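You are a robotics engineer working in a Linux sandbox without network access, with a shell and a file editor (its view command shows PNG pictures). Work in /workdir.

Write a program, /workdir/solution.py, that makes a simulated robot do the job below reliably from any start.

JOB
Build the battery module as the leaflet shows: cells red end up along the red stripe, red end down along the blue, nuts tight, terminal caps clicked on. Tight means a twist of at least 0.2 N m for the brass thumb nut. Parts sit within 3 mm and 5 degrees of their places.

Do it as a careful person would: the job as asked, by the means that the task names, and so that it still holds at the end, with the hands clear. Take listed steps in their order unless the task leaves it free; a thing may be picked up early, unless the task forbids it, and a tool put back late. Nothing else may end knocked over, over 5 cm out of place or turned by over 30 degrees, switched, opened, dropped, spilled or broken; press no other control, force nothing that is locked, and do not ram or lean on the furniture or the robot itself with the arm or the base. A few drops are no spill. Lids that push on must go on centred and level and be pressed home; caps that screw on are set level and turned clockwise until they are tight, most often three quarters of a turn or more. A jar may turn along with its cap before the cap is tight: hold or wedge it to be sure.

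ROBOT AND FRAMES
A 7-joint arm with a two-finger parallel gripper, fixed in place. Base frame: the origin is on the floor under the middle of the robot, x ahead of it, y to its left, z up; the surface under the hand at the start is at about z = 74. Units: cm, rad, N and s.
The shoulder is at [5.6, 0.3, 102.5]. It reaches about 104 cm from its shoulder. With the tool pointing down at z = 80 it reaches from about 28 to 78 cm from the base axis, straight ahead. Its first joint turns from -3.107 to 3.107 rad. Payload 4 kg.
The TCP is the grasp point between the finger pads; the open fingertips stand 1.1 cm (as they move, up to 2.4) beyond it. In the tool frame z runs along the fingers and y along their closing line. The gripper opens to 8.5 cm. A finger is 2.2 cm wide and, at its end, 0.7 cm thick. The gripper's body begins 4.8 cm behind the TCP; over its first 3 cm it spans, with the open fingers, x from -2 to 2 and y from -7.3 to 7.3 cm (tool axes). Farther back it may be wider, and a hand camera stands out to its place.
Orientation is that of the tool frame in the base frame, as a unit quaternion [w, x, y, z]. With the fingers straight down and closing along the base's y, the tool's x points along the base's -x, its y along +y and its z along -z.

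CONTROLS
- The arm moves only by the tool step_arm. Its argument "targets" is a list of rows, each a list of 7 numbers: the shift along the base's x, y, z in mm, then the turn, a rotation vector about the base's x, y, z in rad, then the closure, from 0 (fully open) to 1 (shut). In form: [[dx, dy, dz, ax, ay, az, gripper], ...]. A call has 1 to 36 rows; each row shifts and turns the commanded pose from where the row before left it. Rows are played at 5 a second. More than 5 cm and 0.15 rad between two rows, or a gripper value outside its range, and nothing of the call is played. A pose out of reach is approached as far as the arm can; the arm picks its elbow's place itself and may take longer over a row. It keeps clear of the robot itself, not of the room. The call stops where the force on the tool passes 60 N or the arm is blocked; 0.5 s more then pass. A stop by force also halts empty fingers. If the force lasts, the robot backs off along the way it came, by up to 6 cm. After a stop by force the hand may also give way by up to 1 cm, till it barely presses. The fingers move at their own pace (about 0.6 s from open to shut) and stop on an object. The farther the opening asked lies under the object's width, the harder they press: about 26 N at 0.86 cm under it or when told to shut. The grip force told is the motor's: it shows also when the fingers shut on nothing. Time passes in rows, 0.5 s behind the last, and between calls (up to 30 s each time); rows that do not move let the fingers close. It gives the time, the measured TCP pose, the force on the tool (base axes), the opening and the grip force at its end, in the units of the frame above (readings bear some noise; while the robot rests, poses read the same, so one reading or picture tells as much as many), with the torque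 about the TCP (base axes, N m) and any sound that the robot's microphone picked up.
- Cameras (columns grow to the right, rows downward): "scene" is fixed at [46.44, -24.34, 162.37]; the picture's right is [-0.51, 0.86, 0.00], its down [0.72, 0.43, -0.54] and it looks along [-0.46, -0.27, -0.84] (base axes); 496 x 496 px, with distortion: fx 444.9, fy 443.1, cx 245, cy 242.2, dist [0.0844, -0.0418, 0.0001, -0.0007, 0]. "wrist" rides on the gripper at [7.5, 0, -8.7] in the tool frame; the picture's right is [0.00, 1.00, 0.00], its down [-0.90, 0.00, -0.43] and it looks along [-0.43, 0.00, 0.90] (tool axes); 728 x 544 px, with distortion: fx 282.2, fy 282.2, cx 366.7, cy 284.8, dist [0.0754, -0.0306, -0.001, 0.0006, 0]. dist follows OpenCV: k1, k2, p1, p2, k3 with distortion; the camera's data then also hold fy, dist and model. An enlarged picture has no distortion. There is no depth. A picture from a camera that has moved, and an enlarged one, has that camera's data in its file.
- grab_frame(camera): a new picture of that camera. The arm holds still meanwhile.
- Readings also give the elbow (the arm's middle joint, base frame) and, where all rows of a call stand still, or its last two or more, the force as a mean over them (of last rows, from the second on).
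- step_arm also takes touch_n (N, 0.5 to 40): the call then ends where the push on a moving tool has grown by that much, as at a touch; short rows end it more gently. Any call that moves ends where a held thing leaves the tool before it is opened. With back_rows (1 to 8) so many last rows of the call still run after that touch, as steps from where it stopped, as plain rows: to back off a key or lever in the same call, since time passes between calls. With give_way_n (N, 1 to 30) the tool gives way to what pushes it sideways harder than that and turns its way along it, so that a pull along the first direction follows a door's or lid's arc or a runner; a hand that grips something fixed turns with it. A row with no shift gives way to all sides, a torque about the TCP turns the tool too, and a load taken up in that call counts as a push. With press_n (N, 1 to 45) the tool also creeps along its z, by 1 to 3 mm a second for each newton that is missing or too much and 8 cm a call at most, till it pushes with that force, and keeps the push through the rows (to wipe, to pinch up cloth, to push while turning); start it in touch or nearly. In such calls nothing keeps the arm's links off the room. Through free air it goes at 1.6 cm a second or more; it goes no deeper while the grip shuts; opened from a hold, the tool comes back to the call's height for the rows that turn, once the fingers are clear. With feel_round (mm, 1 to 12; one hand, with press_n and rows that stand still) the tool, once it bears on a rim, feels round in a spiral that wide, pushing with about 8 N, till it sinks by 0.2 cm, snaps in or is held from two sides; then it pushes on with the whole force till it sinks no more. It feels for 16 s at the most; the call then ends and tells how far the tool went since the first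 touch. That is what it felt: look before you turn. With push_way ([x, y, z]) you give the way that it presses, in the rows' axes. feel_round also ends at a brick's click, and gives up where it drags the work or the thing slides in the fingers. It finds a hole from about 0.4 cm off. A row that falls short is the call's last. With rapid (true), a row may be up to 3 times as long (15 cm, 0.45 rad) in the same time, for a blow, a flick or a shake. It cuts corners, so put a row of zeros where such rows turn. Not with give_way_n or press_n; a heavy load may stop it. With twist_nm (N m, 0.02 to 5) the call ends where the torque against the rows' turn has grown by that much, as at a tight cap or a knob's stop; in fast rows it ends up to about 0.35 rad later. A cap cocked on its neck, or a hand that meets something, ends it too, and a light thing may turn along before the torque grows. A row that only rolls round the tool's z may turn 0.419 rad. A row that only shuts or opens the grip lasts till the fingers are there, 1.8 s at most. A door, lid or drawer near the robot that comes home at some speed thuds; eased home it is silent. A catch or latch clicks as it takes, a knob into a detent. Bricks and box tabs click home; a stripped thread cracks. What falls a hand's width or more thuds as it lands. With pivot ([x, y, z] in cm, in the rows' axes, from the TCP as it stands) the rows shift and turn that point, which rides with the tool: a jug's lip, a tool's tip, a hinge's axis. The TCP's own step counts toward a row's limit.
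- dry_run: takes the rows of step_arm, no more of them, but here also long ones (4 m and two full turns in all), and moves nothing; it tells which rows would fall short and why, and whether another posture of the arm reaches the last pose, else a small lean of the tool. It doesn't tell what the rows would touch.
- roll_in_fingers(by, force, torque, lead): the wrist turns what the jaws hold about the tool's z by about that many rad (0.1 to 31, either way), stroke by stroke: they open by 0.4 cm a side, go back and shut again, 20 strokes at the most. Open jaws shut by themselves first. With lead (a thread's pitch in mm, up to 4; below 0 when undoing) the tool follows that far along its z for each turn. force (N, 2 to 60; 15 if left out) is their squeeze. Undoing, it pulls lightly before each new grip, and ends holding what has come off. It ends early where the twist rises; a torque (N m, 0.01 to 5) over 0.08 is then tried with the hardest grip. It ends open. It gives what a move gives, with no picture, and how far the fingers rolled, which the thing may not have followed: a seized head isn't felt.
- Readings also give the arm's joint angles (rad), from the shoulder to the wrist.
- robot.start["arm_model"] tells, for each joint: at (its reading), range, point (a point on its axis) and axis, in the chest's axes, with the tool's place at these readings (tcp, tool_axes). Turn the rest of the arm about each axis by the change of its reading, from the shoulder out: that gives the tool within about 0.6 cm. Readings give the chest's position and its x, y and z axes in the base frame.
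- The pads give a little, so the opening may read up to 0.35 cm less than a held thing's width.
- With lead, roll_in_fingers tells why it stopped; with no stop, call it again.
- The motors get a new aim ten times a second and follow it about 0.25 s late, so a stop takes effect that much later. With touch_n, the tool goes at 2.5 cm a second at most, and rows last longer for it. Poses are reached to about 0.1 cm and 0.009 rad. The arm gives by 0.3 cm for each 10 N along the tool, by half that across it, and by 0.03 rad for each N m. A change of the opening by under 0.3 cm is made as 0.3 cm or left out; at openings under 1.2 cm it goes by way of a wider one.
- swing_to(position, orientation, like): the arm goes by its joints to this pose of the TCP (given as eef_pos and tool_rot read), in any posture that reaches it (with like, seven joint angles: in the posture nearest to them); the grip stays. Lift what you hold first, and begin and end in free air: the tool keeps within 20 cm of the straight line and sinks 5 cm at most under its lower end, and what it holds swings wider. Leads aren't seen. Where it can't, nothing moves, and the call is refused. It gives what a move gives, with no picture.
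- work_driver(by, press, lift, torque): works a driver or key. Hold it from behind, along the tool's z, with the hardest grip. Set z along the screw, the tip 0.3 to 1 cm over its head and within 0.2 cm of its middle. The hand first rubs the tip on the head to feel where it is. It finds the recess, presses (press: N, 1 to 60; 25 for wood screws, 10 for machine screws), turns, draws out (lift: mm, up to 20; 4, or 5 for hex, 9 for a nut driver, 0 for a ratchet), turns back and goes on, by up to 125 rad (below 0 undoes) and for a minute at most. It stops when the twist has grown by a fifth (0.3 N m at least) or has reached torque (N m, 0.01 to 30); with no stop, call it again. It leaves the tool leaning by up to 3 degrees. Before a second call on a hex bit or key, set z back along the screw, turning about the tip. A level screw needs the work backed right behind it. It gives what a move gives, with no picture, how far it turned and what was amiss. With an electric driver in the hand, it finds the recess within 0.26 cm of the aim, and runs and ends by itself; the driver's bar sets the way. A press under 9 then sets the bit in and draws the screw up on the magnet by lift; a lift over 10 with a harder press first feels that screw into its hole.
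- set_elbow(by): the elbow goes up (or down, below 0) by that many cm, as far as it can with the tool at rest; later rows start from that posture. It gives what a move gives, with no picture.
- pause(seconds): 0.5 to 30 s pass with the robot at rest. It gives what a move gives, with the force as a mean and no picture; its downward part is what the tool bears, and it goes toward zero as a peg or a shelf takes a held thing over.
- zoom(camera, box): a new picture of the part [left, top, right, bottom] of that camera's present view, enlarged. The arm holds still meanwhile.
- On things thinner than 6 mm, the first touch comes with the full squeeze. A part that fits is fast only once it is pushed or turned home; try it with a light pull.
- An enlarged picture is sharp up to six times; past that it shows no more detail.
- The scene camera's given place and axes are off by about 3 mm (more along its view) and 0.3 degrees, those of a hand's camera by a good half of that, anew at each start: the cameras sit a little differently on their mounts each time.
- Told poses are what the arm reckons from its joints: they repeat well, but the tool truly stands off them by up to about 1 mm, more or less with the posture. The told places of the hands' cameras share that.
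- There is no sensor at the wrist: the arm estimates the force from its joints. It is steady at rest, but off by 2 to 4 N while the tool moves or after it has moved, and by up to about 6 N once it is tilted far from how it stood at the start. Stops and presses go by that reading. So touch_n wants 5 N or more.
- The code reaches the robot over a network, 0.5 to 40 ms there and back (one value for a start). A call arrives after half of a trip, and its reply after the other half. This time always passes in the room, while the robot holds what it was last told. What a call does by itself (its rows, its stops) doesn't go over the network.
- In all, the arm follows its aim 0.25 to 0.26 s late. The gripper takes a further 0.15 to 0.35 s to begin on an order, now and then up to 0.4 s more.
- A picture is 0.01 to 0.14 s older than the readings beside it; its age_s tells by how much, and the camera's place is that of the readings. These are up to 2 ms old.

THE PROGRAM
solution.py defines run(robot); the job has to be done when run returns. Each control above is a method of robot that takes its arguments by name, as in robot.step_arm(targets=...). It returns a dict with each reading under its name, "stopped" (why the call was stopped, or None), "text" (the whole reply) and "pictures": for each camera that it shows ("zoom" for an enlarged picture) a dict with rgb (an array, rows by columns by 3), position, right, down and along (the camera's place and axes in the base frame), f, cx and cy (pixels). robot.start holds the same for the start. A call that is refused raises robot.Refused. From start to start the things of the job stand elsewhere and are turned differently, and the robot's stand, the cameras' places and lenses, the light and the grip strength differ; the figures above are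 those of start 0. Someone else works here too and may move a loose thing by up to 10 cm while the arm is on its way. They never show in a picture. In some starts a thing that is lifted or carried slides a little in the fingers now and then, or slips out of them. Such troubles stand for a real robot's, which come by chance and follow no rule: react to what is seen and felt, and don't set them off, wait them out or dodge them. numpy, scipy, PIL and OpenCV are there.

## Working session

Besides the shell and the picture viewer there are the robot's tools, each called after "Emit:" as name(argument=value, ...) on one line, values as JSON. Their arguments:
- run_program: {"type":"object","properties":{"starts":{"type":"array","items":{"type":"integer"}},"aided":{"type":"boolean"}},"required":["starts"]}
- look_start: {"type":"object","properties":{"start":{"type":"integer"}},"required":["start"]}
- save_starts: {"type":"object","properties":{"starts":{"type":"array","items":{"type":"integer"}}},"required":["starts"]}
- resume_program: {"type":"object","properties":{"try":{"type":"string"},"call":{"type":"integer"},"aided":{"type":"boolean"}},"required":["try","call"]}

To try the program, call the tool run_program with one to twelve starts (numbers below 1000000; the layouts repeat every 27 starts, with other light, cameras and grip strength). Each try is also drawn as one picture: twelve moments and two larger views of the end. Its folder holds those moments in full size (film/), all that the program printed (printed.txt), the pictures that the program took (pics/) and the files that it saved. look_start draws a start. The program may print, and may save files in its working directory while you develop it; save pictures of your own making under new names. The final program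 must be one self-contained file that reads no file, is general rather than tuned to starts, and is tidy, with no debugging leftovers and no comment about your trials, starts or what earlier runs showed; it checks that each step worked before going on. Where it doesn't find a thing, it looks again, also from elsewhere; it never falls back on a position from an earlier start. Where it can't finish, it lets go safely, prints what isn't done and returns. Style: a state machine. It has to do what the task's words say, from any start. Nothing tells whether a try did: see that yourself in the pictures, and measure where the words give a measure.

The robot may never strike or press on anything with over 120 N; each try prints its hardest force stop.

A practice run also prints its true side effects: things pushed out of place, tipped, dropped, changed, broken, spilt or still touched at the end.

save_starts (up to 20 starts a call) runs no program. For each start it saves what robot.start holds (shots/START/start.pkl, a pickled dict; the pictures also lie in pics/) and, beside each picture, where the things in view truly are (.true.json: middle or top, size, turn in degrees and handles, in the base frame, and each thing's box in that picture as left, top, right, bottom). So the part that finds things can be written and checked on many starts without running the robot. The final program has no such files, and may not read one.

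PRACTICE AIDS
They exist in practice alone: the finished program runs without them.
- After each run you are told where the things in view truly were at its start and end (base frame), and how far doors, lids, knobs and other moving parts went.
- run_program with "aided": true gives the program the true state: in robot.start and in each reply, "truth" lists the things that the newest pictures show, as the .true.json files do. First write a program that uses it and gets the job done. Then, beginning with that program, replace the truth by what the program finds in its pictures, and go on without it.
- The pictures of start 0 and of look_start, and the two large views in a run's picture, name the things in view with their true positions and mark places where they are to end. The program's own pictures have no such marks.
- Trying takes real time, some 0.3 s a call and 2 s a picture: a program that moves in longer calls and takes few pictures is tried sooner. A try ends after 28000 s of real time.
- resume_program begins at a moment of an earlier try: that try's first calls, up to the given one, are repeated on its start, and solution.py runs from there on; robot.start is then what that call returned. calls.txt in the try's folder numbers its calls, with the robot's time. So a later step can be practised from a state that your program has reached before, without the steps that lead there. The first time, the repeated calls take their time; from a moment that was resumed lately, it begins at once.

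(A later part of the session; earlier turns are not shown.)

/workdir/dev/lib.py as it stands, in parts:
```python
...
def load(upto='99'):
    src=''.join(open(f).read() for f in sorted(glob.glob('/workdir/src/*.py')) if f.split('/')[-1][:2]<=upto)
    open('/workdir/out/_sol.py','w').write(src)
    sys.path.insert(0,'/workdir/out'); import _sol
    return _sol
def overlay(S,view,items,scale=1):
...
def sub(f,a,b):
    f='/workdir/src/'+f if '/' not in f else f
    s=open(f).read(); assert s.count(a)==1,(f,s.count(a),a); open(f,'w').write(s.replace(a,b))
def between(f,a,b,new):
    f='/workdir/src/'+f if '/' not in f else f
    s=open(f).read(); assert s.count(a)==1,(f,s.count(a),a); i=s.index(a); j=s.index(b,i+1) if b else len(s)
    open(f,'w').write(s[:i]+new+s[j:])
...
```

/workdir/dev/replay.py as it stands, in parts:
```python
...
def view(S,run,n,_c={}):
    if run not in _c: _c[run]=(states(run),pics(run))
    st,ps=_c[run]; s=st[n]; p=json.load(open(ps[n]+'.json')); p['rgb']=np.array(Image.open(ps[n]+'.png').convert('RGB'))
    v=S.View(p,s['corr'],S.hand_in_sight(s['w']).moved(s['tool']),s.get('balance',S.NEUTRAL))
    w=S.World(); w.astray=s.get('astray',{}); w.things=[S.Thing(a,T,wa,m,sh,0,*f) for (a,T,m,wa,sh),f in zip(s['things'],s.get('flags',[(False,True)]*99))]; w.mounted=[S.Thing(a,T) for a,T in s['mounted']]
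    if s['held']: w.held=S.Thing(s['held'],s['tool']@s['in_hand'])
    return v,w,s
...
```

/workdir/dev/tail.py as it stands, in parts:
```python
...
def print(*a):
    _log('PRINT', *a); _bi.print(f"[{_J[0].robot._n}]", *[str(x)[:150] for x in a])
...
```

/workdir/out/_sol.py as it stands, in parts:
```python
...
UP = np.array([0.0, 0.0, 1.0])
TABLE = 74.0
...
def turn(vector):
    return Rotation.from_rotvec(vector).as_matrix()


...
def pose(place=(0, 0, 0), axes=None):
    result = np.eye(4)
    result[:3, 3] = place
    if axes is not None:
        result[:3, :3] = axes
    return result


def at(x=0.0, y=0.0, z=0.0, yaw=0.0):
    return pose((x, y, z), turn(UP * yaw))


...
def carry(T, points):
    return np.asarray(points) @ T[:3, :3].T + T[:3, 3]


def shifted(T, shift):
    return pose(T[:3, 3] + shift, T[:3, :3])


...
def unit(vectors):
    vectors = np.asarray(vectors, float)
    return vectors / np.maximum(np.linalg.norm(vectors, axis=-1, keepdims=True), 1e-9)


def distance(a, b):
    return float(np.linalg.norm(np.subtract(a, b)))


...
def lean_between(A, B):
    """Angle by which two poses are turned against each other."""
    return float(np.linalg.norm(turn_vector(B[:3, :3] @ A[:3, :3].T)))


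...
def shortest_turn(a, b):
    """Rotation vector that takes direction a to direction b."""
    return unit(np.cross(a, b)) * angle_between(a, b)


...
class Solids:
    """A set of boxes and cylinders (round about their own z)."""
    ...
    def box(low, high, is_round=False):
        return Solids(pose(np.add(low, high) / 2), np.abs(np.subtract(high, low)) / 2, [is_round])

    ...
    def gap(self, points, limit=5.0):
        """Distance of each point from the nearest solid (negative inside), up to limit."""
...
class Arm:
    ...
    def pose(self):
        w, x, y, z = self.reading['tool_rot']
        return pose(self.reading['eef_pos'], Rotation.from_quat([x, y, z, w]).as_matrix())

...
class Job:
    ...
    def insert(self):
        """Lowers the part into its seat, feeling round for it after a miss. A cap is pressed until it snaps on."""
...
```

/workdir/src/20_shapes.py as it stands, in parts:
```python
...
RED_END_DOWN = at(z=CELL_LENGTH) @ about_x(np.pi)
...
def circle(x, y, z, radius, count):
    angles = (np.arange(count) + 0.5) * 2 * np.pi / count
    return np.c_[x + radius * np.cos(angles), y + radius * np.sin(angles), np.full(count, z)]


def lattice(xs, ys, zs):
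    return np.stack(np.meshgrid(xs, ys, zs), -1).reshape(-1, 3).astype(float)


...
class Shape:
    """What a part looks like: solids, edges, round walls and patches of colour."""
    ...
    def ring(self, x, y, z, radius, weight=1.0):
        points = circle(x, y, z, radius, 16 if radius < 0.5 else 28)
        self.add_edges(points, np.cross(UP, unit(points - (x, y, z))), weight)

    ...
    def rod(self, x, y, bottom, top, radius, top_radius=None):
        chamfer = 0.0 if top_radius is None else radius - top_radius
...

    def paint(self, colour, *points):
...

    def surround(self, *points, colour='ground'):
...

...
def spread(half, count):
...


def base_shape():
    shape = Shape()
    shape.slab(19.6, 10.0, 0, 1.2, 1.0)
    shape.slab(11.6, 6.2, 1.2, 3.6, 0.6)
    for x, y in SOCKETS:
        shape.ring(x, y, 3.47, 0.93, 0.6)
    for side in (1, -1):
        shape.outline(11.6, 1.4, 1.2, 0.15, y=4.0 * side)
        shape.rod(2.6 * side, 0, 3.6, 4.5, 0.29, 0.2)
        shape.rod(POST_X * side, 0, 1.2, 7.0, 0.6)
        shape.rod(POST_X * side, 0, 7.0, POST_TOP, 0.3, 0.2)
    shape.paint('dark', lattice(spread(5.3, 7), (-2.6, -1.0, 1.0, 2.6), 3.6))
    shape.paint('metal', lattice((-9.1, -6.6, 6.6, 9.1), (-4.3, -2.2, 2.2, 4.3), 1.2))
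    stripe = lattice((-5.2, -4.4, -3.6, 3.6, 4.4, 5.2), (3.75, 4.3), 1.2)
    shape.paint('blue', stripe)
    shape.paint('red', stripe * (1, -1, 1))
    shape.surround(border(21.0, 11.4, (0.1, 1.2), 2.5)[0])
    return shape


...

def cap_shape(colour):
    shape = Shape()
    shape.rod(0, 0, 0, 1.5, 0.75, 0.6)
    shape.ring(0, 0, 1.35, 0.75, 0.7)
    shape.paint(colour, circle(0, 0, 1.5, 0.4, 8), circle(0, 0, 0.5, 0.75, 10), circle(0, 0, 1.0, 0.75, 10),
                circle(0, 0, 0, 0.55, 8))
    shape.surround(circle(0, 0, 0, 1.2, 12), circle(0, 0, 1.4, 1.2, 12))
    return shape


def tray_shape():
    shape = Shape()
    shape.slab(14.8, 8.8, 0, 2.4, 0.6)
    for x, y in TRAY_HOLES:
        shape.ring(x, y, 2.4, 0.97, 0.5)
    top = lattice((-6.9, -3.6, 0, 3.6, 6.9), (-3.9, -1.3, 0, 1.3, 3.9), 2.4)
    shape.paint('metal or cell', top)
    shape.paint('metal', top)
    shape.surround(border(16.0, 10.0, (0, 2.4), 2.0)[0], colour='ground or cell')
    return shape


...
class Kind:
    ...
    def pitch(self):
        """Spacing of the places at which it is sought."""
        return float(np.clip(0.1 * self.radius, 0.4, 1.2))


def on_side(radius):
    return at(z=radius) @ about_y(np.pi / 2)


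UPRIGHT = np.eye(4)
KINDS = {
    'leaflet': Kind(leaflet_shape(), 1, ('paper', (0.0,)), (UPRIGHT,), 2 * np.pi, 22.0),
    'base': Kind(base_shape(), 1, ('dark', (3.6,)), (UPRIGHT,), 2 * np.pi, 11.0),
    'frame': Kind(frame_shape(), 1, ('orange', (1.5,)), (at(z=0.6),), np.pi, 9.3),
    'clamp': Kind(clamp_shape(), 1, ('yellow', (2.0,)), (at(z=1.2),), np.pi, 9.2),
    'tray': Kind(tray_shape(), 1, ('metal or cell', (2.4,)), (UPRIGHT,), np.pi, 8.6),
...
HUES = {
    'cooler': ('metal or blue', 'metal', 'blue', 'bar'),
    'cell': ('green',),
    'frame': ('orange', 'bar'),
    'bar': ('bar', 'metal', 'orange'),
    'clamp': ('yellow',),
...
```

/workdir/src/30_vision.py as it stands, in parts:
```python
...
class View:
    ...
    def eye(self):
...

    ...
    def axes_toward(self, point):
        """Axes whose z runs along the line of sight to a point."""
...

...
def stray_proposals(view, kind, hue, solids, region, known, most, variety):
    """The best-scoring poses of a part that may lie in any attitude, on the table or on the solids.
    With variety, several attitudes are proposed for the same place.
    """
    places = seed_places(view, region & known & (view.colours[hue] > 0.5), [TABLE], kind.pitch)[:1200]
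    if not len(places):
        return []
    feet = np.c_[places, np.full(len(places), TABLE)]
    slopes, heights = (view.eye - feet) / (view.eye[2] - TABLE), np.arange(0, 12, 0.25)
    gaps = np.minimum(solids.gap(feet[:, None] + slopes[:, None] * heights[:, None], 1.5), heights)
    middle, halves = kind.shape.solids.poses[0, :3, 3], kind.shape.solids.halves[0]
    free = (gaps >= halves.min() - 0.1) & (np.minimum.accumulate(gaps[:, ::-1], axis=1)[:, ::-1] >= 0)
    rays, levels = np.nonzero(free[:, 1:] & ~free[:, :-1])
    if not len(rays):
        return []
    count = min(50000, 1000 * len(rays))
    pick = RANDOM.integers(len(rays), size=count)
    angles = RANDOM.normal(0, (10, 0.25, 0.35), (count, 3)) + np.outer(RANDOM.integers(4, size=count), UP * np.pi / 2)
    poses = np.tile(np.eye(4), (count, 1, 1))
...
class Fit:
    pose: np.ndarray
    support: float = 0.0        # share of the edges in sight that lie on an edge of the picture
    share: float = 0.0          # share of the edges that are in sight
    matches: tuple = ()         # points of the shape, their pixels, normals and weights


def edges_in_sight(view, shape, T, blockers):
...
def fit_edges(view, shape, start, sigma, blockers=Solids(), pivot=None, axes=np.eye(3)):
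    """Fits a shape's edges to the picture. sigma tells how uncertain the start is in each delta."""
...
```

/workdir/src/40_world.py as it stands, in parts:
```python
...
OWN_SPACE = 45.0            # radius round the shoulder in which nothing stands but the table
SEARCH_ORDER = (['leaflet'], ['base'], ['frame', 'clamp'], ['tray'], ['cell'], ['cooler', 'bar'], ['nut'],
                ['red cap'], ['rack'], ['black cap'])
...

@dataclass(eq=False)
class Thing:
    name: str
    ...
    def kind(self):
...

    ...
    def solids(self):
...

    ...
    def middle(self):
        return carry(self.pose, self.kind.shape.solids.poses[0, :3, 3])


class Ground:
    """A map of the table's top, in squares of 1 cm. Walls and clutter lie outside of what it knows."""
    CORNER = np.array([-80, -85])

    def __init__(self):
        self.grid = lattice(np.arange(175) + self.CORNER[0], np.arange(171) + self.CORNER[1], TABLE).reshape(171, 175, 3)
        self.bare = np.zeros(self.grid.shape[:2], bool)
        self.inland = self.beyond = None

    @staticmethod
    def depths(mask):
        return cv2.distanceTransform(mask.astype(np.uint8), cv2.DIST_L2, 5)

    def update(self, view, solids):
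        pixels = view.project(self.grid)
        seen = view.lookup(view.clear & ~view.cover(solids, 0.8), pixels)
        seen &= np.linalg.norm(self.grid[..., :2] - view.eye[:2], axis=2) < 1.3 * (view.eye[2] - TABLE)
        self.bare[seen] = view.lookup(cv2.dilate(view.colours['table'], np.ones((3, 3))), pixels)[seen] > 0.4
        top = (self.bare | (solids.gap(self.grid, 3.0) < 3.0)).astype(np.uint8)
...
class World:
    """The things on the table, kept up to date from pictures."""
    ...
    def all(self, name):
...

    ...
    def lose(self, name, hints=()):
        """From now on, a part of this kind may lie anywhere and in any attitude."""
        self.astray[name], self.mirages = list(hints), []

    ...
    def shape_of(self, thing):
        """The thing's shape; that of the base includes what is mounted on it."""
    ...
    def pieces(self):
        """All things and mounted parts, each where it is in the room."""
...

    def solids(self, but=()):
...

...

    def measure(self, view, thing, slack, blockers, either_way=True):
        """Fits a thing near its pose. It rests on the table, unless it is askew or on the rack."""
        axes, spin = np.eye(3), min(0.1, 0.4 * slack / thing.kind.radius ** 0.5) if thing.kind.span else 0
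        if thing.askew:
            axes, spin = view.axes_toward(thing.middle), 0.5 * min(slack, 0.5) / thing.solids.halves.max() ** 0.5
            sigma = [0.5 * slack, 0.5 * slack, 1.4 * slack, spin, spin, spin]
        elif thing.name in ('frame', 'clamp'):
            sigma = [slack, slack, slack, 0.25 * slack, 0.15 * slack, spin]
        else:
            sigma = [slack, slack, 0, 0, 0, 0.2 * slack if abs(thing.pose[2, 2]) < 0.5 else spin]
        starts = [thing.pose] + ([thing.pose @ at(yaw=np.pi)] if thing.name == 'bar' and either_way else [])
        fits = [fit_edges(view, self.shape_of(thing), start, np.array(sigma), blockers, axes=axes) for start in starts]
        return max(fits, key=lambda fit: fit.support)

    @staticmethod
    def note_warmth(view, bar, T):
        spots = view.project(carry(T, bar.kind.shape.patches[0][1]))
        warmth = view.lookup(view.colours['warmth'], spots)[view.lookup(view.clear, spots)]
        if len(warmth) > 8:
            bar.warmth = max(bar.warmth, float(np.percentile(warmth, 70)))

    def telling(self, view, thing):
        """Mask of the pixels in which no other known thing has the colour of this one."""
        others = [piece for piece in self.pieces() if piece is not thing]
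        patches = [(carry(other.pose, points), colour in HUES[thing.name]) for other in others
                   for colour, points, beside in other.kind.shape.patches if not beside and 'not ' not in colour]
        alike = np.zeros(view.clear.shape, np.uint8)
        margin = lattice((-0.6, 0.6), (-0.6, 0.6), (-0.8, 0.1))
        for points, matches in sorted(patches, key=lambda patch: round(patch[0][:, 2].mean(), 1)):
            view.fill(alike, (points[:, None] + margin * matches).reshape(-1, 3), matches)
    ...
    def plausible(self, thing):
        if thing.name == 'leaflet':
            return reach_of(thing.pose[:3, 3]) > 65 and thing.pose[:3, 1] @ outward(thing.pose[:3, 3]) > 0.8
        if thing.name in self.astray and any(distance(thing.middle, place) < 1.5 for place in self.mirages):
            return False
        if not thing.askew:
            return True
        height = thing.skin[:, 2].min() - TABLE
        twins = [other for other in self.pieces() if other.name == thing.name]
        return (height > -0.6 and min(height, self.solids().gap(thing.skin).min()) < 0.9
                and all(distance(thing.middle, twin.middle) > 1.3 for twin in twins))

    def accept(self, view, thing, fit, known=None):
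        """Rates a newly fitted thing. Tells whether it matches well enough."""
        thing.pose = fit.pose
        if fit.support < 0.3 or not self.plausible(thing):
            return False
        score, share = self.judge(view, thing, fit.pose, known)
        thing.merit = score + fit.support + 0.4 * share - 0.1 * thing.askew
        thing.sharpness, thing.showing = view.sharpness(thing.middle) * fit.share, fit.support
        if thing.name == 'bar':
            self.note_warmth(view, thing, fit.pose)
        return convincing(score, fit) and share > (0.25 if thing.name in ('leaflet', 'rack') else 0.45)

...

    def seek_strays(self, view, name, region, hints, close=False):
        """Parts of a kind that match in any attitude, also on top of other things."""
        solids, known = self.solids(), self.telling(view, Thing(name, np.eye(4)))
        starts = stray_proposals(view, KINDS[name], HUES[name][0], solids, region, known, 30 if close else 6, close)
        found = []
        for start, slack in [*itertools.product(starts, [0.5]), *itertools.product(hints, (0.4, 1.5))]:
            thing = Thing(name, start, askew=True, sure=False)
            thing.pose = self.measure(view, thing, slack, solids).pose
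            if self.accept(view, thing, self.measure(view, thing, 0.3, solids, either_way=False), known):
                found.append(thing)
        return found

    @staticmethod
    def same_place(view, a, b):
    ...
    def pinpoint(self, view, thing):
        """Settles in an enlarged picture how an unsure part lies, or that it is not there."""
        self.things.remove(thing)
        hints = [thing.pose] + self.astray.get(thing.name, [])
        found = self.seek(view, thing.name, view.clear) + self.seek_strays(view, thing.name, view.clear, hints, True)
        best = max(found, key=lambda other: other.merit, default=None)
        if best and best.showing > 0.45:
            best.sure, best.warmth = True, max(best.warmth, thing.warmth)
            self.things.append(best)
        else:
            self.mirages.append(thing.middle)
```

View /workdir/out/m.png

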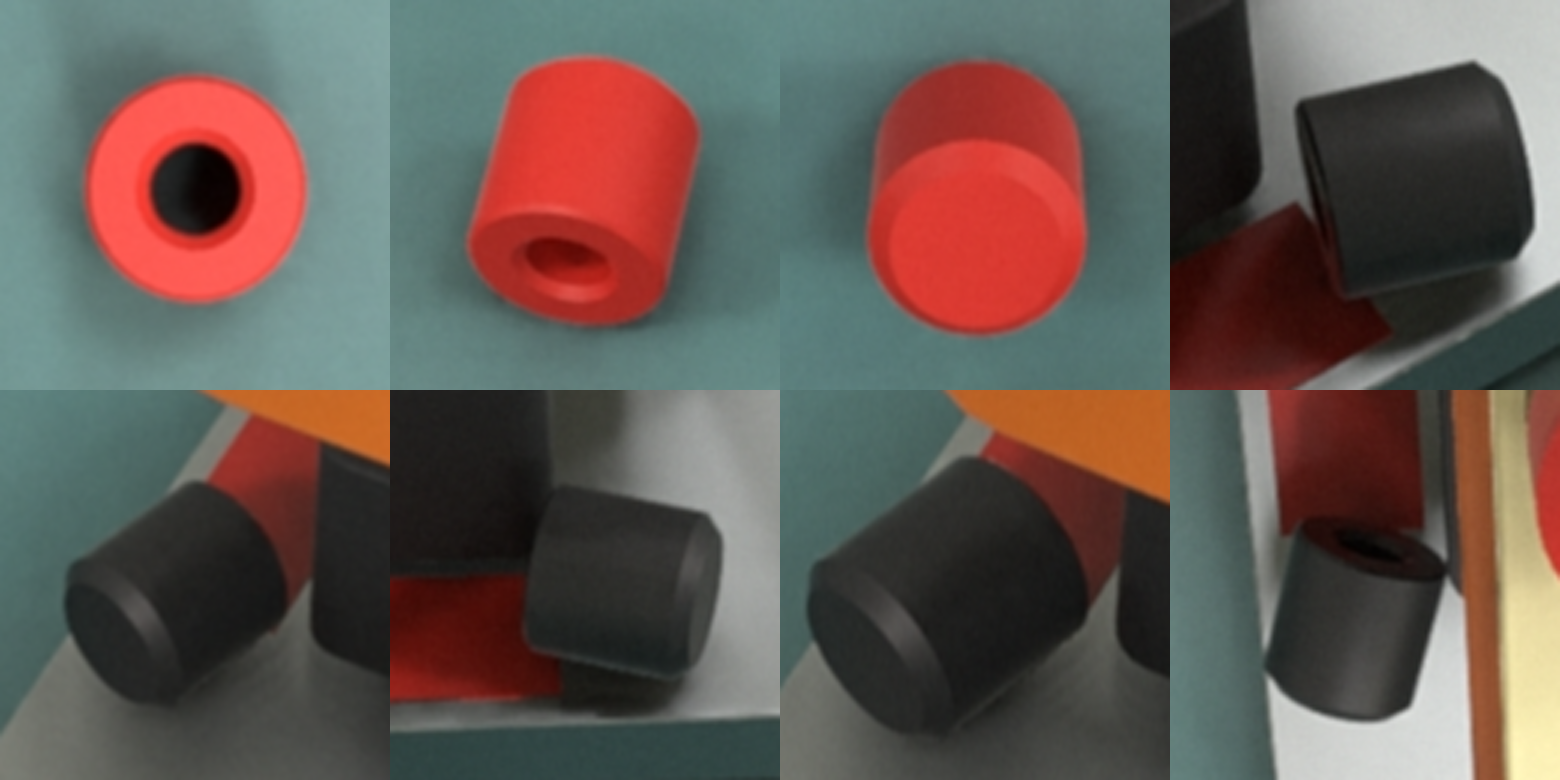

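```bash
cd /workdir && cat > out/e.py <<'E'
import sys; sys.path.insert(0,'dev')
from lib import *
between('20_shapes.py','def cap_shape(colour):','def tray_shape','''def cap_shape(colour):
    shape = Shape()
    shape.rod(0, 0, 0, 1.5, 0.75, 0.6)
    shape.solids += Solids.box((-0.6, -0.6, 1.35), (0.6, 0.6, 1.5), True)
    shape.ring(0, 0, 1.35, 0.75, 0.7)
    shape.ring(0, 0, 0, 0.33, 1.5)
    shape.paint(colour, circle(0, 0, 1.5, 0.4, 8), circle(0, 0, 0.5, 0.75, 10), circle(0, 0, 1.0, 0.75, 10),
                circle(0, 0, 0, 0.55, 8))
    shape.surround(circle(0, 0, 0, 1.2, 12), circle(0, 0, 1.4, 1.2, 12))
    return shape


''')
between('40_world.py','    def measure(self, view, thing','    @staticmethod\n    def note_warmth','''    def measure(self, view, thing, slack, blockers, either_way=True):
        """Fits a thing near its pose. It rests on the table, unless it is askew or on the rack."""
        spin = min(0.1, 0.4 * slack / thing.kind.radius ** 0.5) if thing.kind.span else 0
        starts = [thing.pose] + ([thing.pose @ at(yaw=np.pi)] if thing.name == 'bar' and either_way else [])
        if thing.askew:
            fits = [self.measure_askew(view, thing, start, slack, blockers) for start in starts]
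            return max(fits, key=lambda fit: fit.support)
        if thing.name in ('frame', 'clamp'):
            sigma = [slack, slack, slack, 0.25 * slack, 0.15 * slack, spin]
        else:
            sigma = [slack, slack, 0, 0, 0, 0.2 * slack if abs(thing.pose[2, 2]) < 0.5 else spin]
        fits = [fit_edges(view, self.shape_of(thing), start, np.array(sigma), blockers) for start in starts]
        return max(fits, key=lambda fit: fit.support)

    @staticmethod
    def measure_askew(view, thing, start, slack, blockers):
        """Fits a part freely, then lying flat on what is under it; that is likelier, and tells the distance better."""
        shape = thing.kind.shape
        spin = 0.5 * min(slack, 0.5) / shape.solids.halves.max() ** 0.5
        free = fit_edges(view, shape, start, np.array([0.5 * slack, 0.5 * slack, 1.4 * slack, spin, spin, spin]),
                         blockers, axes=view.axes_toward(start[:3, 3]))
        lying = laid_flat(thing.kind, free.pose, view.eye, blockers) if free.support > 0.3 else None
        if lying is None:
            return free
        flat = fit_edges(view, shape, lying, np.array([0.15, 0.15, 0, 0, 0, spin]), blockers)
        flat.flat = True
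        return flat if flat.support > free.support - 0.1 else free

''')
sub('40_world.py','''@dataclass(eq=False)
class Thing:''','''def laid_flat(kind, T, eye, solids):
    """The pose levelled, and moved along the line of sight until it rests on the table or a solid; or None."""
    down, middle = -T[2, :3], carry(T, kind.shape.solids.poses[0, :3, 3])
    sides = [*np.eye(3), *-np.eye(3)] if kind.span else [UP, -UP, unit(down * (1, 1, 0))]
    levelling = turn(shortest_turn(T[:3, :3] @ max(sides, key=down.dot), -UP))
    T = pose(middle + levelling @ (T[:3, 3] - middle), levelling @ T[:3, :3])
    skin = carry(T, kind.shape.skin)
    feet = skin[skin[:, 2] < skin[:, 2].min() + 0.1]
    shifts = np.outer(np.arange(-3.5, 3.5, 0.05), unit(middle - eye))
    feet = feet[::len(feet) // 30 + 1] + shifts[:, None]
    aloft = np.minimum(solids.gap(feet, 0.5), feet[..., 2] - TABLE).min(1) > 0
    for shift in sorted(shifts[1:][aloft[:-1] & ~aloft[1:]], key=np.linalg.norm):
        if solids.gap(skin + shift, 0.5).min() > -0.3:
            return shifted(T, shift)
    return None


@dataclass(eq=False)
class Thing:''')
sub('30_vision.py','''    matches: tuple = ()         # points of the shape, their pixels, normals and weights
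''','''    matches: tuple = ()         # points of the shape, their pixels, normals and weights
    flat: bool = False          # an askew part was fitted as lying flat on something
''')
sub('40_world.py',"0.4 * share - 0.1 * thing.askew","0.4 * share - 0.1 * thing.askew * (2 - fit.flat)")
E
python out/e.py
cat > dev/t_pin.py <<'E'
"""t_pin.py RUN NAME n...: pinpoint again on logged close-ups"""
import sys; sys.path.insert(0,'/workdir/dev')
from lib import *; import replay as R
S=load(); run='/workdir/runs/'+sys.argv[1]; name=sys.argv[2]; ims=[]
for n in map(int,sys.argv[3:]):
    v,w,s=R.view(S,run,n); th=[t for t in w.things if t.name==name and not t.sure][0]; t0=time.time()
    acc=S.World.accept; L=[]
    def accept(self,view,thing,fit,known=None):
        ok=acc(self,view,thing,fit,known); L.append((thing.merit,ok,thing,fit)); return ok
    S.World.accept=accept; old=list(w.things); w.pinpoint(v,th); S.World.accept=acc
    new=[t for t in w.things if t not in old]
    print(n,'%.1fs'%(time.time()-t0),len(L),'cands; was',th.middle.round(1))
    for m,ok,t,f in sorted(L,key=lambda x:-x[0])[:int(os.environ.get('K',3))]: print('    ','*' if t in new else ' ',ok,t.middle.round(2),'z',t.pose[:3,2].round(2),'askew',t.askew,'flat',f.flat,'merit %.2f sup %.2f'%(m,f.support))
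    im=overlay(S,v,[(t.name,t.kind.shape,t.pose) for t in new]); 
    if os.environ.get('MASK'): k=w.telling(v,new[0] if new else th); im[~k]=im[~k]*0.5+(0,0,110)
    ims.append(cv2.resize(im,None,fx=.53,fy=.53,interpolation=cv2.INTER_AREA))
while len(ims)%4: ims.append(ims[0]*0)
cv2.imwrite('/workdir/out/m.png',np.vstack([np.hstack(ims[i:i+4]) for i in range(0,len(ims),4)])[...,::-1])
E
python dev/t_pin.py 017_start34 'red cap' 415 430 450; grep -o '^\[[0-9]* .*pinpoint [0-9]*' runs/017_start34/log.txt | awk '{print $NF}' | tr '\n' ' '; MASK=1 python dev/t_pin.py 017_start34 'black cap' 503 510 517 524 530 546 553 574
```

```text
415 2.0s 36 cands; was [ 68.  -23.8  74.7]
     * True [ 67.98 -23.75  74.68] z [ 0. -0.  1.] askew False flat False merit 2.13 sup 0.71
       True [ 67.98 -23.75  74.68] z [ 0. -0.  1.] askew False flat False merit 2.13 sup 0.71
       True [ 67.97 -23.74  74.66] z [ 0. -0.  1.] askew True flat True merit 2.05 sup 0.72
430 1.7s 35 cands; was [ 46.7 -25.3  74.7]
     * True [ 46.65 -25.31  74.62] z [-0.04  0.06 -1.  ] askew True flat False merit 2.20 sup 0.97
       True [ 46.7  -25.32  74.62] z [ 0.04  0.05 -1.  ] askew True flat False merit 2.20 sup 0.97
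       True [ 46.72 -25.33  74.62] z [ 0.06  0.02 -1.  ] askew True flat False merit 2.19 sup 0.96
450 2.1s 36 cands; was [ 42.9 -28.3  74.7]
     * True [ 42.9  -28.28  74.71] z [ 0.34  0.94 -0.  ] askew True flat True merit 2.11 sup 0.78
       True [ 42.9  -28.29  74.72] z [ 0.34  0.94 -0.  ] askew True flat True merit 2.10 sup 0.77
       True [ 42.9  -28.29  74.71] z [ 0.34  0.94 -0.  ] askew True flat True merit 2.10 sup 0.77
415 430 450 503 510 517 524 530 546 552 557 569 574 584 611 503 1.6s 36 cands; was [ 57.9 -12.7  76. ]
     * True [ 57.89 -12.82  75.94] z [-1.   -0.02  0.  ] askew True flat True merit 1.96 sup 0.69
       True [ 57.88 -12.85  75.89] z [-1.   -0.02  0.  ] askew True flat True merit 1.96 sup 0.71
       True [ 57.89 -12.85  75.9 ] z [-1.   -0.03  0.  ] askew True flat True merit 1.93 sup 0.70
510 1.6s 37 cands; was [ 57.7 -13.2  75.4]
     * True [ 57.19 -19.05  80.15] z [0.69 0.24 0.68] askew True flat False merit 1.73 sup 0.60
       True [ 58.16 -18.42  77.47] z [ 0.48 -0.87 -0.  ] askew True flat True merit 1.66 sup 0.49
       True [ 58.04 -12.37  75.43] z [-0.02 -0.81 -0.58] askew True flat False merit 1.65 sup 0.63
517 1.4s 36 cands; was [ 57.2 -10.5  78.9]
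     * True [ 57.78 -13.01  75.91] z [-0.03  0.76 -0.65] askew True flat False merit 1.77 sup 0.69
       True [ 57.96 -12.86  75.84] z [ 0.01 -0.76  0.64] askew True flat False merit 1.72 sup 0.67
       True [ 57.93 -12.62  75.91] z [-0.43  0.91  0.  ] askew True flat True merit 1.63 sup 0.42
524 1.5s 37 cands; was [ 58.  -12.9  75.8]
     * True [ 57.81 -18.48  79.79] z [ 0.37 -0.93  0.  ] askew True flat True merit 1.76 sup 0.67
       False [ 58.38 -12.59  75.57] z [-0.1   0.86  0.5 ] askew True flat False merit 1.47 sup 0.48
       True [ 59.56 -17.79  76.7 ] z [0.79 0.41 0.47] askew True flat False merit 1.44 sup 0.35
530 2.0s 39 cands; was [ 58.4 -12.7  77.7]
     * True [ 57.91 -12.78  75.93] z [-1.   -0.01 -0.  ] askew True flat True merit 1.88 sup 0.78
       True [ 57.91 -12.78  75.93] z [-1.   -0.01 -0.  ] askew True flat True merit 1.86 sup 0.77
       True [ 57.7  -12.82  75.49] z [ 1.   -0.01 -0.03] askew True flat False merit 1.85 sup 0.72
546 1.4s 34 cands; was [ 57.3 -12.4  76.2]
     * True [ 58.12 -12.47  76.18] z [ 0.05 -0.75  0.66] askew True flat False merit 1.69 sup 0.67
       False [ 58.11 -12.37  76.02] z [ 0. -0. -1.] askew True flat True merit 1.54 sup 0.43
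       False [67.55 -9.26 77.61] z [ 0.64  0.77 -0.06] askew True flat False merit 1.39 sup 0.36Traceback (most recent call last):
  File "/workdir/dev/t_pin.py", line 6, in <module>
    v,w,s=R.view(S,run,n); th=[t for t in w.things if t.name==name and not t.sure][0]; t0=time.time()
          ~~~~~~^^^^^^^^^
  File "/workdir/dev/replay.py", line 16, in view
    st,ps=_c[run]; s=st[n]; p=json.load(open(ps[n]+'.json')); p['rgb']=np.array(Image.open(ps[n]+'.png').convert('RGB'))
                     ~~^^^
KeyError: 553
```

```bash
cd /workdir && MASK=1 K=1 python dev/t_pin.py 017_start34 'black cap' 503 510 517 524 530 546 552 574
```

```text
503 1.7s 36 cands; was [ 57.9 -12.7  76. ]
     * True [ 57.89 -12.82  75.94] z [-1.   -0.02  0.  ] askew True flat True merit 1.96 sup 0.69
510 1.8s 37 cands; was [ 57.7 -13.2  75.4]
     * True [ 57.19 -19.05  80.15] z [0.69 0.24 0.68] askew True flat False merit 1.73 sup 0.60
517 1.6s 36 cands; was [ 57.2 -10.5  78.9]
     * True [ 57.78 -13.01  75.91] z [-0.03  0.76 -0.65] askew True flat False merit 1.77 sup 0.69
524 1.6s 37 cands; was [ 58.  -12.9  75.8]
     * True [ 57.81 -18.48  79.79] z [ 0.37 -0.93  0.  ] askew True flat True merit 1.76 sup 0.67
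530 2.3s 39 cands; was [ 58.4 -12.7  77.7]
     * True [ 57.91 -12.78  75.93] z [-1.   -0.01 -0.  ] askew True flat True merit 1.88 sup 0.78
546 1.6s 34 cands; was [ 57.3 -12.4  76.2]
     * True [ 58.12 -12.47  76.18] z [ 0.05 -0.75  0.66] askew True flat False merit 1.69 sup 0.67
552 1.0s 23 cands; was [ 58.  -12.3  76.5]
       False [ 57.83 -12.97  75.79] z [ 0.26 -0.48  0.83] askew True flat False merit 1.53 sup 0.70
574 1.6s 34 cands; was [ 61.9 -19.2  77.5]
     * True [ 59.21 -17.49  77.25] z [-0.21  0.72  0.66] askew True flat False merit 1.63 sup 0.50
```

View /workdir/out/m.png

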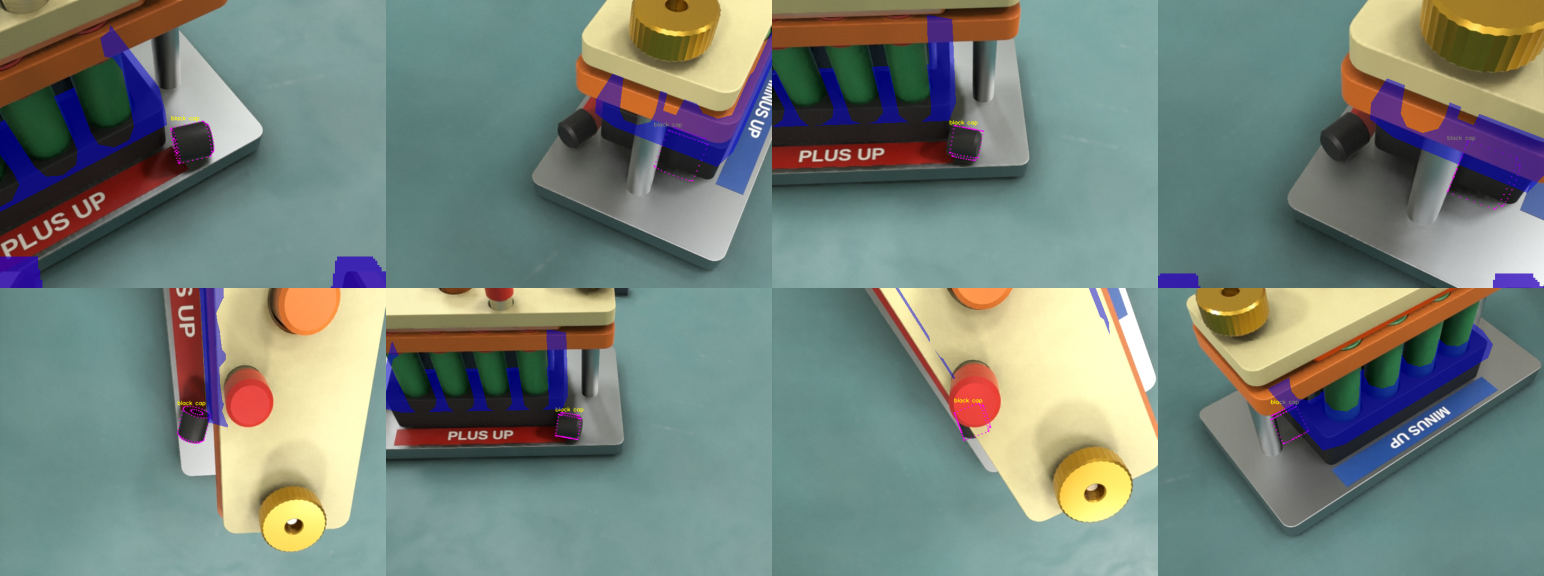

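```bash
cd /workdir && cat > out/e.py <<'E'
import sys; sys.path.insert(0,'dev')
from lib import *
sub('20_shapes.py',"""    shape.paint('dark', lattice(spread(5.3, 7), (-2.6, -1.0, 1.0, 2.6), 3.6))
""","""    shape.paint('dark', lattice(spread(5.3, 7), (-2.6, -1.0, 1.0, 2.6), 3.6), lattice((-5.3, 5.3), (-3.1, 3.1), 1.9))
""")
between('40_world.py','def laid_flat(','@dataclass(eq=False)','''def laid_flat(kind, T, eye, solids):
    """The pose levelled, and moved along the line of sight until it rests on the table or a solid; or None."""
    down, middle = -T[2, :3], carry(T, kind.middle)
    sides = [*np.eye(3), *-np.eye(3)] if kind.span else [UP, -UP, unit(down * (1, 1, 0))]
    T = kind.centred(middle, turn(shortest_turn(T[:3, :3] @ max(sides, key=down.dot), -UP)) @ T[:3, :3])
    skin = carry(T, kind.shape.skin)
    feet = skin[skin[:, 2] < skin[:, 2].min() + 0.1]
    shifts = np.outer(np.arange(-3.5, 3.5, 0.05), unit(middle - eye))
    feet = feet[::len(feet) // 30 + 1] + shifts[:, None]
    aloft = np.minimum(solids.gap(feet, 0.5), feet[..., 2] - TABLE).min(1) > 0
    for shift in sorted(shifts[1:][aloft[:-1] & ~aloft[1:]], key=np.linalg.norm):
        if solids.gap(skin + shift, 0.5).min() > -0.3:
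            return shifted(T, shift)
    return None


''')
sub('20_shapes.py','''        return float(np.clip(0.1 * self.radius, 0.4, 1.2))
''','''        return float(np.clip(0.1 * self.radius, 0.4, 1.2))

    @property
    def middle(self):
        return self.shape.solids.poses[0, :3, 3]

    def centred(self, place, axes):
        """The pose with these axes that has the part's middle at a place."""
        return pose(place - axes @ self.middle, axes)
''')
sub('40_world.py',"carry(self.pose, self.kind.shape.solids.poses[0, :3, 3])","carry(self.pose, self.kind.middle)")
sub('30_vision.py',"middle, halves = kind.shape.solids.poses[0, :3, 3], kind.shape.solids.halves[0]","middle, halves = kind.middle, kind.shape.solids.halves[0]")
sub('60_plan.py',"shape.solids.poses[0, :3, 3])","thing.kind.middle)")
between('40_world.py','    def seek_strays(','    @staticmethod\n    def same_place','''    def seek_strays(self, view, name, region, hints, close=False):
        """Parts of a kind that match in any attitude, also on top of other things. A hint is a pose and its slack."""
        solids, known = self.solids(), self.telling(view, Thing(name, np.eye(4)))
        starts = stray_proposals(view, KINDS[name], HUES[name][0], solids, region, known, 24 if close else 6, close)
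        found = []
        for start, slack in [*itertools.product(starts, [0.5]), *hints]:
            thing = Thing(name, start, askew=True, sure=False)
            thing.pose = self.measure(view, thing, slack, solids).pose
            if self.accept(view, thing, self.measure(view, thing, 0.3, solids, either_way=False), known):
                found.append(thing)
        return found

''')
sub('40_world.py',"self.astray[name], self.mirages = list(hints), []","self.astray[name], self.mirages = list(itertools.product(hints, (0.4, 1.5))), []")
sub('40_world.py',"""        hints = [thing.pose] + self.astray.get(thing.name, [])
""","""        attitudes = [UPRIGHT, RED_END_DOWN] + [at(yaw=yaw) @ on_side(0) for yaw in np.arange(12) * np.pi / 6]
        lying = [laid_flat(thing.kind, thing.kind.centred(thing.middle, T[:3, :3]), view.eye, self.solids())
                 for T in attitudes if not thing.kind.span]
        hints = [(T, 0.4) for T in [thing.pose] + lying if T is not None] + self.astray.get(thing.name, [])
""")
sub('/workdir/dev/replay.py',"w.astray=s.get('astray',{}); w.things=[S.Thing(a,T,wa","w.astray={k:[h if isinstance(h,tuple) else (h,.4) for h in v] for k,v in s.get('astray',{}).items()}; w.things=[S.Thing(a,T,wa")
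E
python out/e.py;  MASK=1 K=3 python dev/t_pin.py 017_start34 'black cap' 503 510 517 524 530 546 552 574; K=6 python dev/t_pin.py 017_start34 'red cap' 430
```

```text
503 2.7s 41 cands; was [ 57.9 -12.7  76. ]
     * True [ 57.71 -13.22  75.37] z [ 0.99 -0.05 -0.09] askew True flat False merit 1.98 sup 0.79
       True [ 57.7  -13.24  75.35] z [ 0.99 -0.05 -0.09] askew True flat False merit 1.98 sup 0.79
       True [ 57.89 -12.82  75.93] z [-1.   -0.03  0.  ] askew True flat True merit 1.96 sup 0.71
510 2.4s 42 cands; was [ 57.7 -13.2  75.4]
     * True [ 58.02 -12.77  75.89] z [-1.    0.01  0.  ] askew True flat True merit 1.96 sup 0.84
       True [ 58.02 -12.77  75.89] z [-1.  0.  0.] askew True flat True merit 1.94 sup 0.83
       True [ 58.01 -12.78  75.91] z [-1.  0.  0.] askew True flat True merit 1.93 sup 0.82
517 1.9s 27 cands; was [ 57.2 -10.5  78.9]
     * True [ 57.93 -12.87  76.06] z [-0.01  0.76 -0.65] askew True flat False merit 1.97 sup 0.78
       True [ 57.94 -12.88  76.04] z [-0.01  0.76 -0.65] askew True flat False merit 1.95 sup 0.79
       True [ 57.94 -12.79  75.91] z [ 0.01 -0.78  0.63] askew True flat False merit 1.91 sup 0.74
524 2.2s 42 cands; was [ 58.  -12.9  75.8]
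     * True [ 58.   -12.76  75.9 ] z [-1. -0.  0.] askew True flat True merit 1.86 sup 0.79
       True [ 58.   -12.75  75.89] z [-1. -0.  0.] askew True flat True merit 1.85 sup 0.77
       True [ 58.   -12.76  75.9 ] z [-1. -0.  0.] askew True flat True merit 1.85 sup 0.76
530 2.7s 44 cands; was [ 58.4 -12.7  77.7]
     * True [ 57.92 -12.78  75.94] z [-1.   -0.01 -0.  ] askew True flat True merit 1.96 sup 0.78
       True [ 57.69 -12.82  75.5 ] z [ 1.   -0.01 -0.04] askew True flat False merit 1.91 sup 0.74
       True [ 57.9  -12.79  75.9 ] z [-1.   -0.01 -0.  ] askew True flat True merit 1.91 sup 0.79
546 2.3s 40 cands; was [ 57.3 -12.4  76.2]
     * True [ 58.18 -12.71  76.13] z [-0.04  0.72 -0.69] askew True flat False merit 1.92 sup 0.77
       True [ 58.15 -12.49  75.9 ] z [-0.39  0.92 -0.  ] askew True flat True merit 1.69 sup 0.49
       True [ 58.15 -12.47  75.93] z [-0.46  0.89 -0.  ] askew True flat True merit 1.69 sup 0.48
552 1.9s 40 cands; was [ 58.  -12.3  76.5]
       False [ 57.91 -12.7   75.3 ] z [ 0.78 -0.04  0.62] askew True flat False merit 1.63 sup 0.84
       False [ 57.92 -12.65  75.19] z [-0.94 -0.1  -0.33] askew True flat False merit 1.63 sup 0.85
     * True [ 58.03 -12.7   75.79] z [ 0.09 -0.98 -0.15] askew True flat False merit 1.59 sup 0.79
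574 1.8s 38 cands; was [ 61.9 -19.2  77.5]
     * True [ 62.16 -19.72  77.89] z [ 0.27 -0.81 -0.51] askew True flat False merit 1.64 sup 0.70
       True [ 61.66 -19.81  77.78] z [ 0.27 -0.82 -0.51] askew True flat False merit 1.55 sup 0.62
       True [ 62.29 -19.73  77.68] z [-0.28  0.81  0.51] askew True flat False merit 1.51 sup 0.64
430 2.4s 41 cands; was [ 46.7 -25.3  74.7]
     * True [ 46.66 -25.31  74.63] z [-0.03  0.06 -1.  ] askew True flat False merit 2.21 sup 0.99
       True [ 46.63 -25.34  74.65] z [-0.07  0.01 -1.  ] askew True flat False merit 2.21 sup 0.99
       True [ 46.72 -25.35  74.63] z [ 0.06  0.   -1.  ] askew True flat False merit 2.19 sup 0.96
       True [ 46.63 -25.33  74.66] z [-0.07  0.03 -1.  ] askew True flat False merit 2.17 sup 0.95
       True [ 46.65 -25.39  74.65] z [-0.04 -0.06 -1.  ] askew True flat False merit 2.16 sup 0.93
       True [ 46.68 -25.35  74.63] z [-0. -0.  1.] askew True flat True merit 1.73 sup 0.41
```

```bash
cd /workdir && cat > out/e.py <<'E'
import sys; sys.path.insert(0,'dev')
from lib import *
between('40_world.py','def laid_flat(','@dataclass(eq=False)','''def levelled(kind, T):
    """The pose turned about the part's middle until it lies flat on its nearest side."""
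    down = -T[2, :3]
    sides = [*np.eye(3), *-np.eye(3)] if kind.span else [UP, -UP, unit(down * (1, 1, 0))]
    levelling = turn(shortest_turn(T[:3, :3] @ max(sides, key=down.dot), -UP))
    return kind.centred(carry(T, kind.middle), levelling @ T[:3, :3])


def oddness(kind, T):
    """Penalty on the match of a part that does not lie flat."""
    return 0.2 * (lean_between(T, levelled(kind, T)) > 0.08)


def rested(kind, T, eye, solids):
    """The pose moved along the line of sight until the part rests on the table or on a solid; or None."""
    skin = carry(T, kind.shape.skin)
    skin = np.vstack([skin[::len(skin) // 60 + 1], skin[np.argsort(skin[:, 2])[:8]]])
    shifts = np.outer(np.arange(-5, 5, 0.1), unit(carry(T, kind.middle) - eye))
    gaps, above = ((solids + TABLE_TOP).gap(skin + shifts[:, None] + UP * rise, 0.5) for rise in (0.0, 0.3))
    borne = ((gaps < 0.04) & (above > 0.04)).any(1)
    landings = shifts[1:][borne[1:] & ~borne[:-1] & (gaps[1:].min(1) > -0.35)]
    return shifted(T, min(landings, key=np.linalg.norm)) if len(landings) else None


''')
sub('40_world.py',"SEARCH_ORDER = (","TABLE_TOP = Solids.box((-200, -200, TABLE - 20), (200, 200, TABLE))\nSEARCH_ORDER = (")
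between('40_world.py','    def measure(self, view, thing','    @staticmethod\n    def note_warmth','''    def measure(self, view, thing, slack, blockers, either_way=True):
        """Fits a thing near its pose. It rests on the table, unless it is askew or on the rack."""
        starts = [thing.pose] + ([thing.pose @ at(yaw=np.pi)] if thing.name == 'bar' and either_way else [])
        if thing.askew:
            fits = [fit for start in starts for fit in self.fits_askew(view, thing.kind, start, slack, blockers)]
            return max(fits, key=lambda fit: fit.support - oddness(thing.kind, fit.pose), default=Fit(thing.pose, 0, 1))
        spin = min(0.1, 0.4 * slack / thing.kind.radius ** 0.5) if thing.kind.span else 0
        if thing.name in ('frame', 'clamp'):
            sigma = [slack, slack, slack, 0.25 * slack, 0.15 * slack, spin]
        else:
            sigma = [slack, slack, 0, 0, 0, 0.2 * slack if abs(thing.pose[2, 2]) < 0.5 else spin]
        fits = [fit_edges(view, self.shape_of(thing), start, np.array(sigma), blockers) for start in starts]
        return max(fits, key=lambda fit: fit.support)

    @staticmethod
    def fits_askew(view, kind, start, slack, blockers):
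        """Fits of a part lying flat and leaning. One picture tells its distance badly; what it rests on does."""
        spin = 0.5 * min(slack, 0.5) / kind.shape.solids.halves.max() ** 0.5
        free = fit_edges(view, kind.shape, start, np.array([0.5 * slack, 0.5 * slack, 1.4 * slack, spin, spin, spin]),
                         blockers, axes=view.axes_toward(start[:3, 3]))
        if free.support < 0.3:
            yield free
            return
        for T, lean in ((levelled(kind, start), 0.01), (levelled(kind, free.pose), 0.01), (free.pose, spin / 2)):
            T = rested(kind, T, view.eye, blockers)
            if T is not None:
                yield fit_edges(view, kind.shape, T, np.array([0.15, 0.15, 0.1, lean, lean, spin]), blockers)

''')
sub('30_vision.py','''    flat: bool = False          # an askew part was fitted as lying flat on something
''','')
sub('40_world.py',"0.4 * share - 0.1 * thing.askew * (2 - fit.flat)","0.4 * share - thing.askew * (0.1 + oddness(thing.kind, fit.pose))")
between('40_world.py',"        if not thing.askew:\n            return True\n        height","    def accept(",'''        twins = [other for other in self.pieces() if other.name == thing.name]
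        return not thing.askew or all(distance(thing.middle, twin.middle) > 1.3 for twin in twins)

''')
sub('40_world.py',"""        lying = [laid_flat(thing.kind, thing.kind.centred(thing.middle, T[:3, :3]), view.eye, self.solids())
""","""        lying = [rested(thing.kind, thing.kind.centred(thing.middle, T[:3, :3]), view.eye, self.solids())
""")
sub('/workdir/dev/t_pin.py',"'flat',f.flat,","")
E
python out/e.py;  K=2 python dev/t_pin.py 017_start34 'red cap' 415 430 450; MASK=1 K=3 python dev/t_pin.py 017_start34 'black cap' 503 510 517 524 530 546 552 557 569 574 584 611
```

```text
415 4.2s 42 cands; was [ 68.  -23.8  74.7]
     * True [ 67.98 -23.75  74.68] z [ 0. -0.  1.] askew False merit 2.13 sup 0.71
       True [ 67.98 -23.75  74.68] z [ 0. -0.  1.] askew False merit 2.13 sup 0.71
430 4.0s 41 cands; was [ 46.7 -25.3  74.7]
     * True [ 46.68 -25.35  74.59] z [-0. -0. -1.] askew True merit 2.31 sup 0.99
       True [ 46.68 -25.35  74.6 ] z [-0. -0. -1.] askew True merit 2.31 sup 0.99
450 4.1s 42 cands; was [ 42.9 -28.3  74.7]
     * True [ 42.91 -28.2   74.59] z [ 0.34  0.94 -0.01] askew True merit 2.16 sup 0.84
       True [ 42.91 -28.2   74.58] z [ 0.34  0.94 -0.02] askew True merit 2.16 sup 0.84
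503 4.6s 41 cands; was [ 57.9 -12.7  76. ]
     * True [ 57.74 -13.02  75.66] z [ 1.   -0.05 -0.06] askew True merit 2.04 sup 0.76
       True [ 57.74 -13.06  75.61] z [ 1.   -0.06 -0.05] askew True merit 2.03 sup 0.72
       True [ 57.78 -12.8   75.96] z [ 1.   -0.05 -0.06] askew True merit 2.02 sup 0.73
510 4.0s 42 cands; was [ 57.7 -13.2  75.4]
     * True [ 58.08 -12.69  75.77] z [-1.   -0.    0.03] askew True merit 1.97 sup 0.85
       True [ 58.09 -12.68  75.75] z [-1.   -0.    0.03] askew True merit 1.96 sup 0.83
       True [ 58.08 -12.69  75.77] z [-1.   -0.    0.02] askew True merit 1.96 sup 0.83
517 4.7s 41 cands; was [ 57.2 -10.5  78.9]
     * True [ 57.92 -12.91  75.89] z [-1.   -0.01  0.01] askew True merit 2.00 sup 0.76
       True [ 57.92 -12.92  75.88] z [-1.   -0.01  0.02] askew True merit 1.99 sup 0.75
       True [ 57.92 -12.82  76.12] z [-0.01  0.76 -0.65] askew True merit 1.87 sup 0.78
524 3.7s 42 cands; was [ 58.  -12.9  75.8]
     * True [ 58.02 -12.72  75.84] z [-1.   -0.    0.03] askew True merit 1.90 sup 0.81
       True [ 58.02 -12.72  75.84] z [-1.   -0.    0.02] askew True merit 1.89 sup 0.81
       True [ 58.01 -12.73  75.84] z [-1.   -0.    0.03] askew True merit 1.89 sup 0.81
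530 4.9s 44 cands; was [ 58.4 -12.7  77.7]
     * True [ 57.73 -12.81  75.53] z [-1.   -0.    0.07] askew True merit 2.06 sup 0.85
       True [ 57.79 -12.79  75.86] z [ 1.   -0.01 -0.08] askew True merit 1.99 sup 0.72
       True [ 57.77 -12.79  75.79] z [ 1.   -0.   -0.07] askew True merit 1.98 sup 0.72
546 3.8s 40 cands; was [ 57.3 -12.4  76.2]
     * True [ 58.13 -12.8   75.94] z [-0.98 -0.19 -0.04] askew True merit 1.91 sup 0.69
       True [ 58.12 -12.76  75.98] z [-0.98 -0.2  -0.03] askew True merit 1.86 sup 0.69
       True [ 58.16 -12.67  76.18] z [-0.03  0.73 -0.68] askew True merit 1.81 sup 0.80
552 3.5s 39 cands; was [ 58.  -12.3  76.5]
       False [ 58.03 -12.82  75.88] z [ 0.08 -1.    0.  ] askew True merit 1.51 sup 0.69
       False [ 58.23 -12.74  75.89] z [-0.99 -0.15 -0.  ] askew True merit 1.49 sup 0.73
       False [ 58.26 -12.74  75.96] z [-0.99 -0.16 -0.  ] askew True merit 1.48 sup 0.72
557 2.6s 40 cands; was [ 57.4 -19.2  80.2]
     * True [ 58.06 -13.05  76.  ] z [0.1  0.99 0.01] askew True merit 1.44 sup 0.51
       False [ 59.12 -17.22  75.94] z [-0.3  -0.95 -0.07] askew True merit 1.44 sup 0.31
       False [ 57.9  -20.42  81.79] z [ 0.95 -0.32  0.02] askew True merit 1.41 sup 0.49
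569 0.5s 17 cands; was [ 58.9 -16.3  78. ]
       False [ 62.95 -11.71  83.83] z [-0.14 -0.99  0.01] askew True merit 0.84 sup 0.38
       False [ 58.89 -16.33  77.99] z [-0.18  0.54  0.82] askew True merit 0.00 sup 0.00
       False [ 59.01 -16.37  78.26] z [0. 0. 1.] askew True merit 0.00 sup 0.00
574 2.8s 40 cands; was [ 61.9 -19.2  77.5]
     * True [ 62.31 -19.67  77.9 ] z [ 0.27 -0.81 -0.51] askew True merit 1.56 sup 0.70
       True [ 61.72 -19.83  77.84] z [ 0.27 -0.81 -0.51] askew True merit 1.44 sup 0.68
       True [ 59.57 -19.2   76.1 ] z [-0.89 -0.29 -0.36] askew True merit 1.40 sup 0.46
584 2.9s 40 cands; was [ 62.9 -19.7  78.9]
     * True [ 63.54 -19.07  78.05] z [ 0.28 -0.86 -0.43] askew True merit 1.61 sup 0.73
       False [ 58.98 -17.04  75.79] z [-0.31  0.95  0.  ] askew True merit 1.53 sup 0.34
       True [ 59.28 -16.8   75.94] z [-1.   -0.04  0.  ] askew True merit 1.52 sup 0.51
611 5.2s 40 cands; was [ 58.2 -12.   76.4]
     * True [ 58.2 -12.8  75.9] z [-0.99 -0.11 -0.03] askew True merit 2.01 sup 0.72
       True [ 58.19 -12.85  75.85] z [-1.   -0.09 -0.  ] askew True merit 1.97 sup 0.71
       True [ 58.2  -12.81  75.9 ] z [-1.  -0.1 -0. ] askew True merit 1.97 sup 0.72
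```

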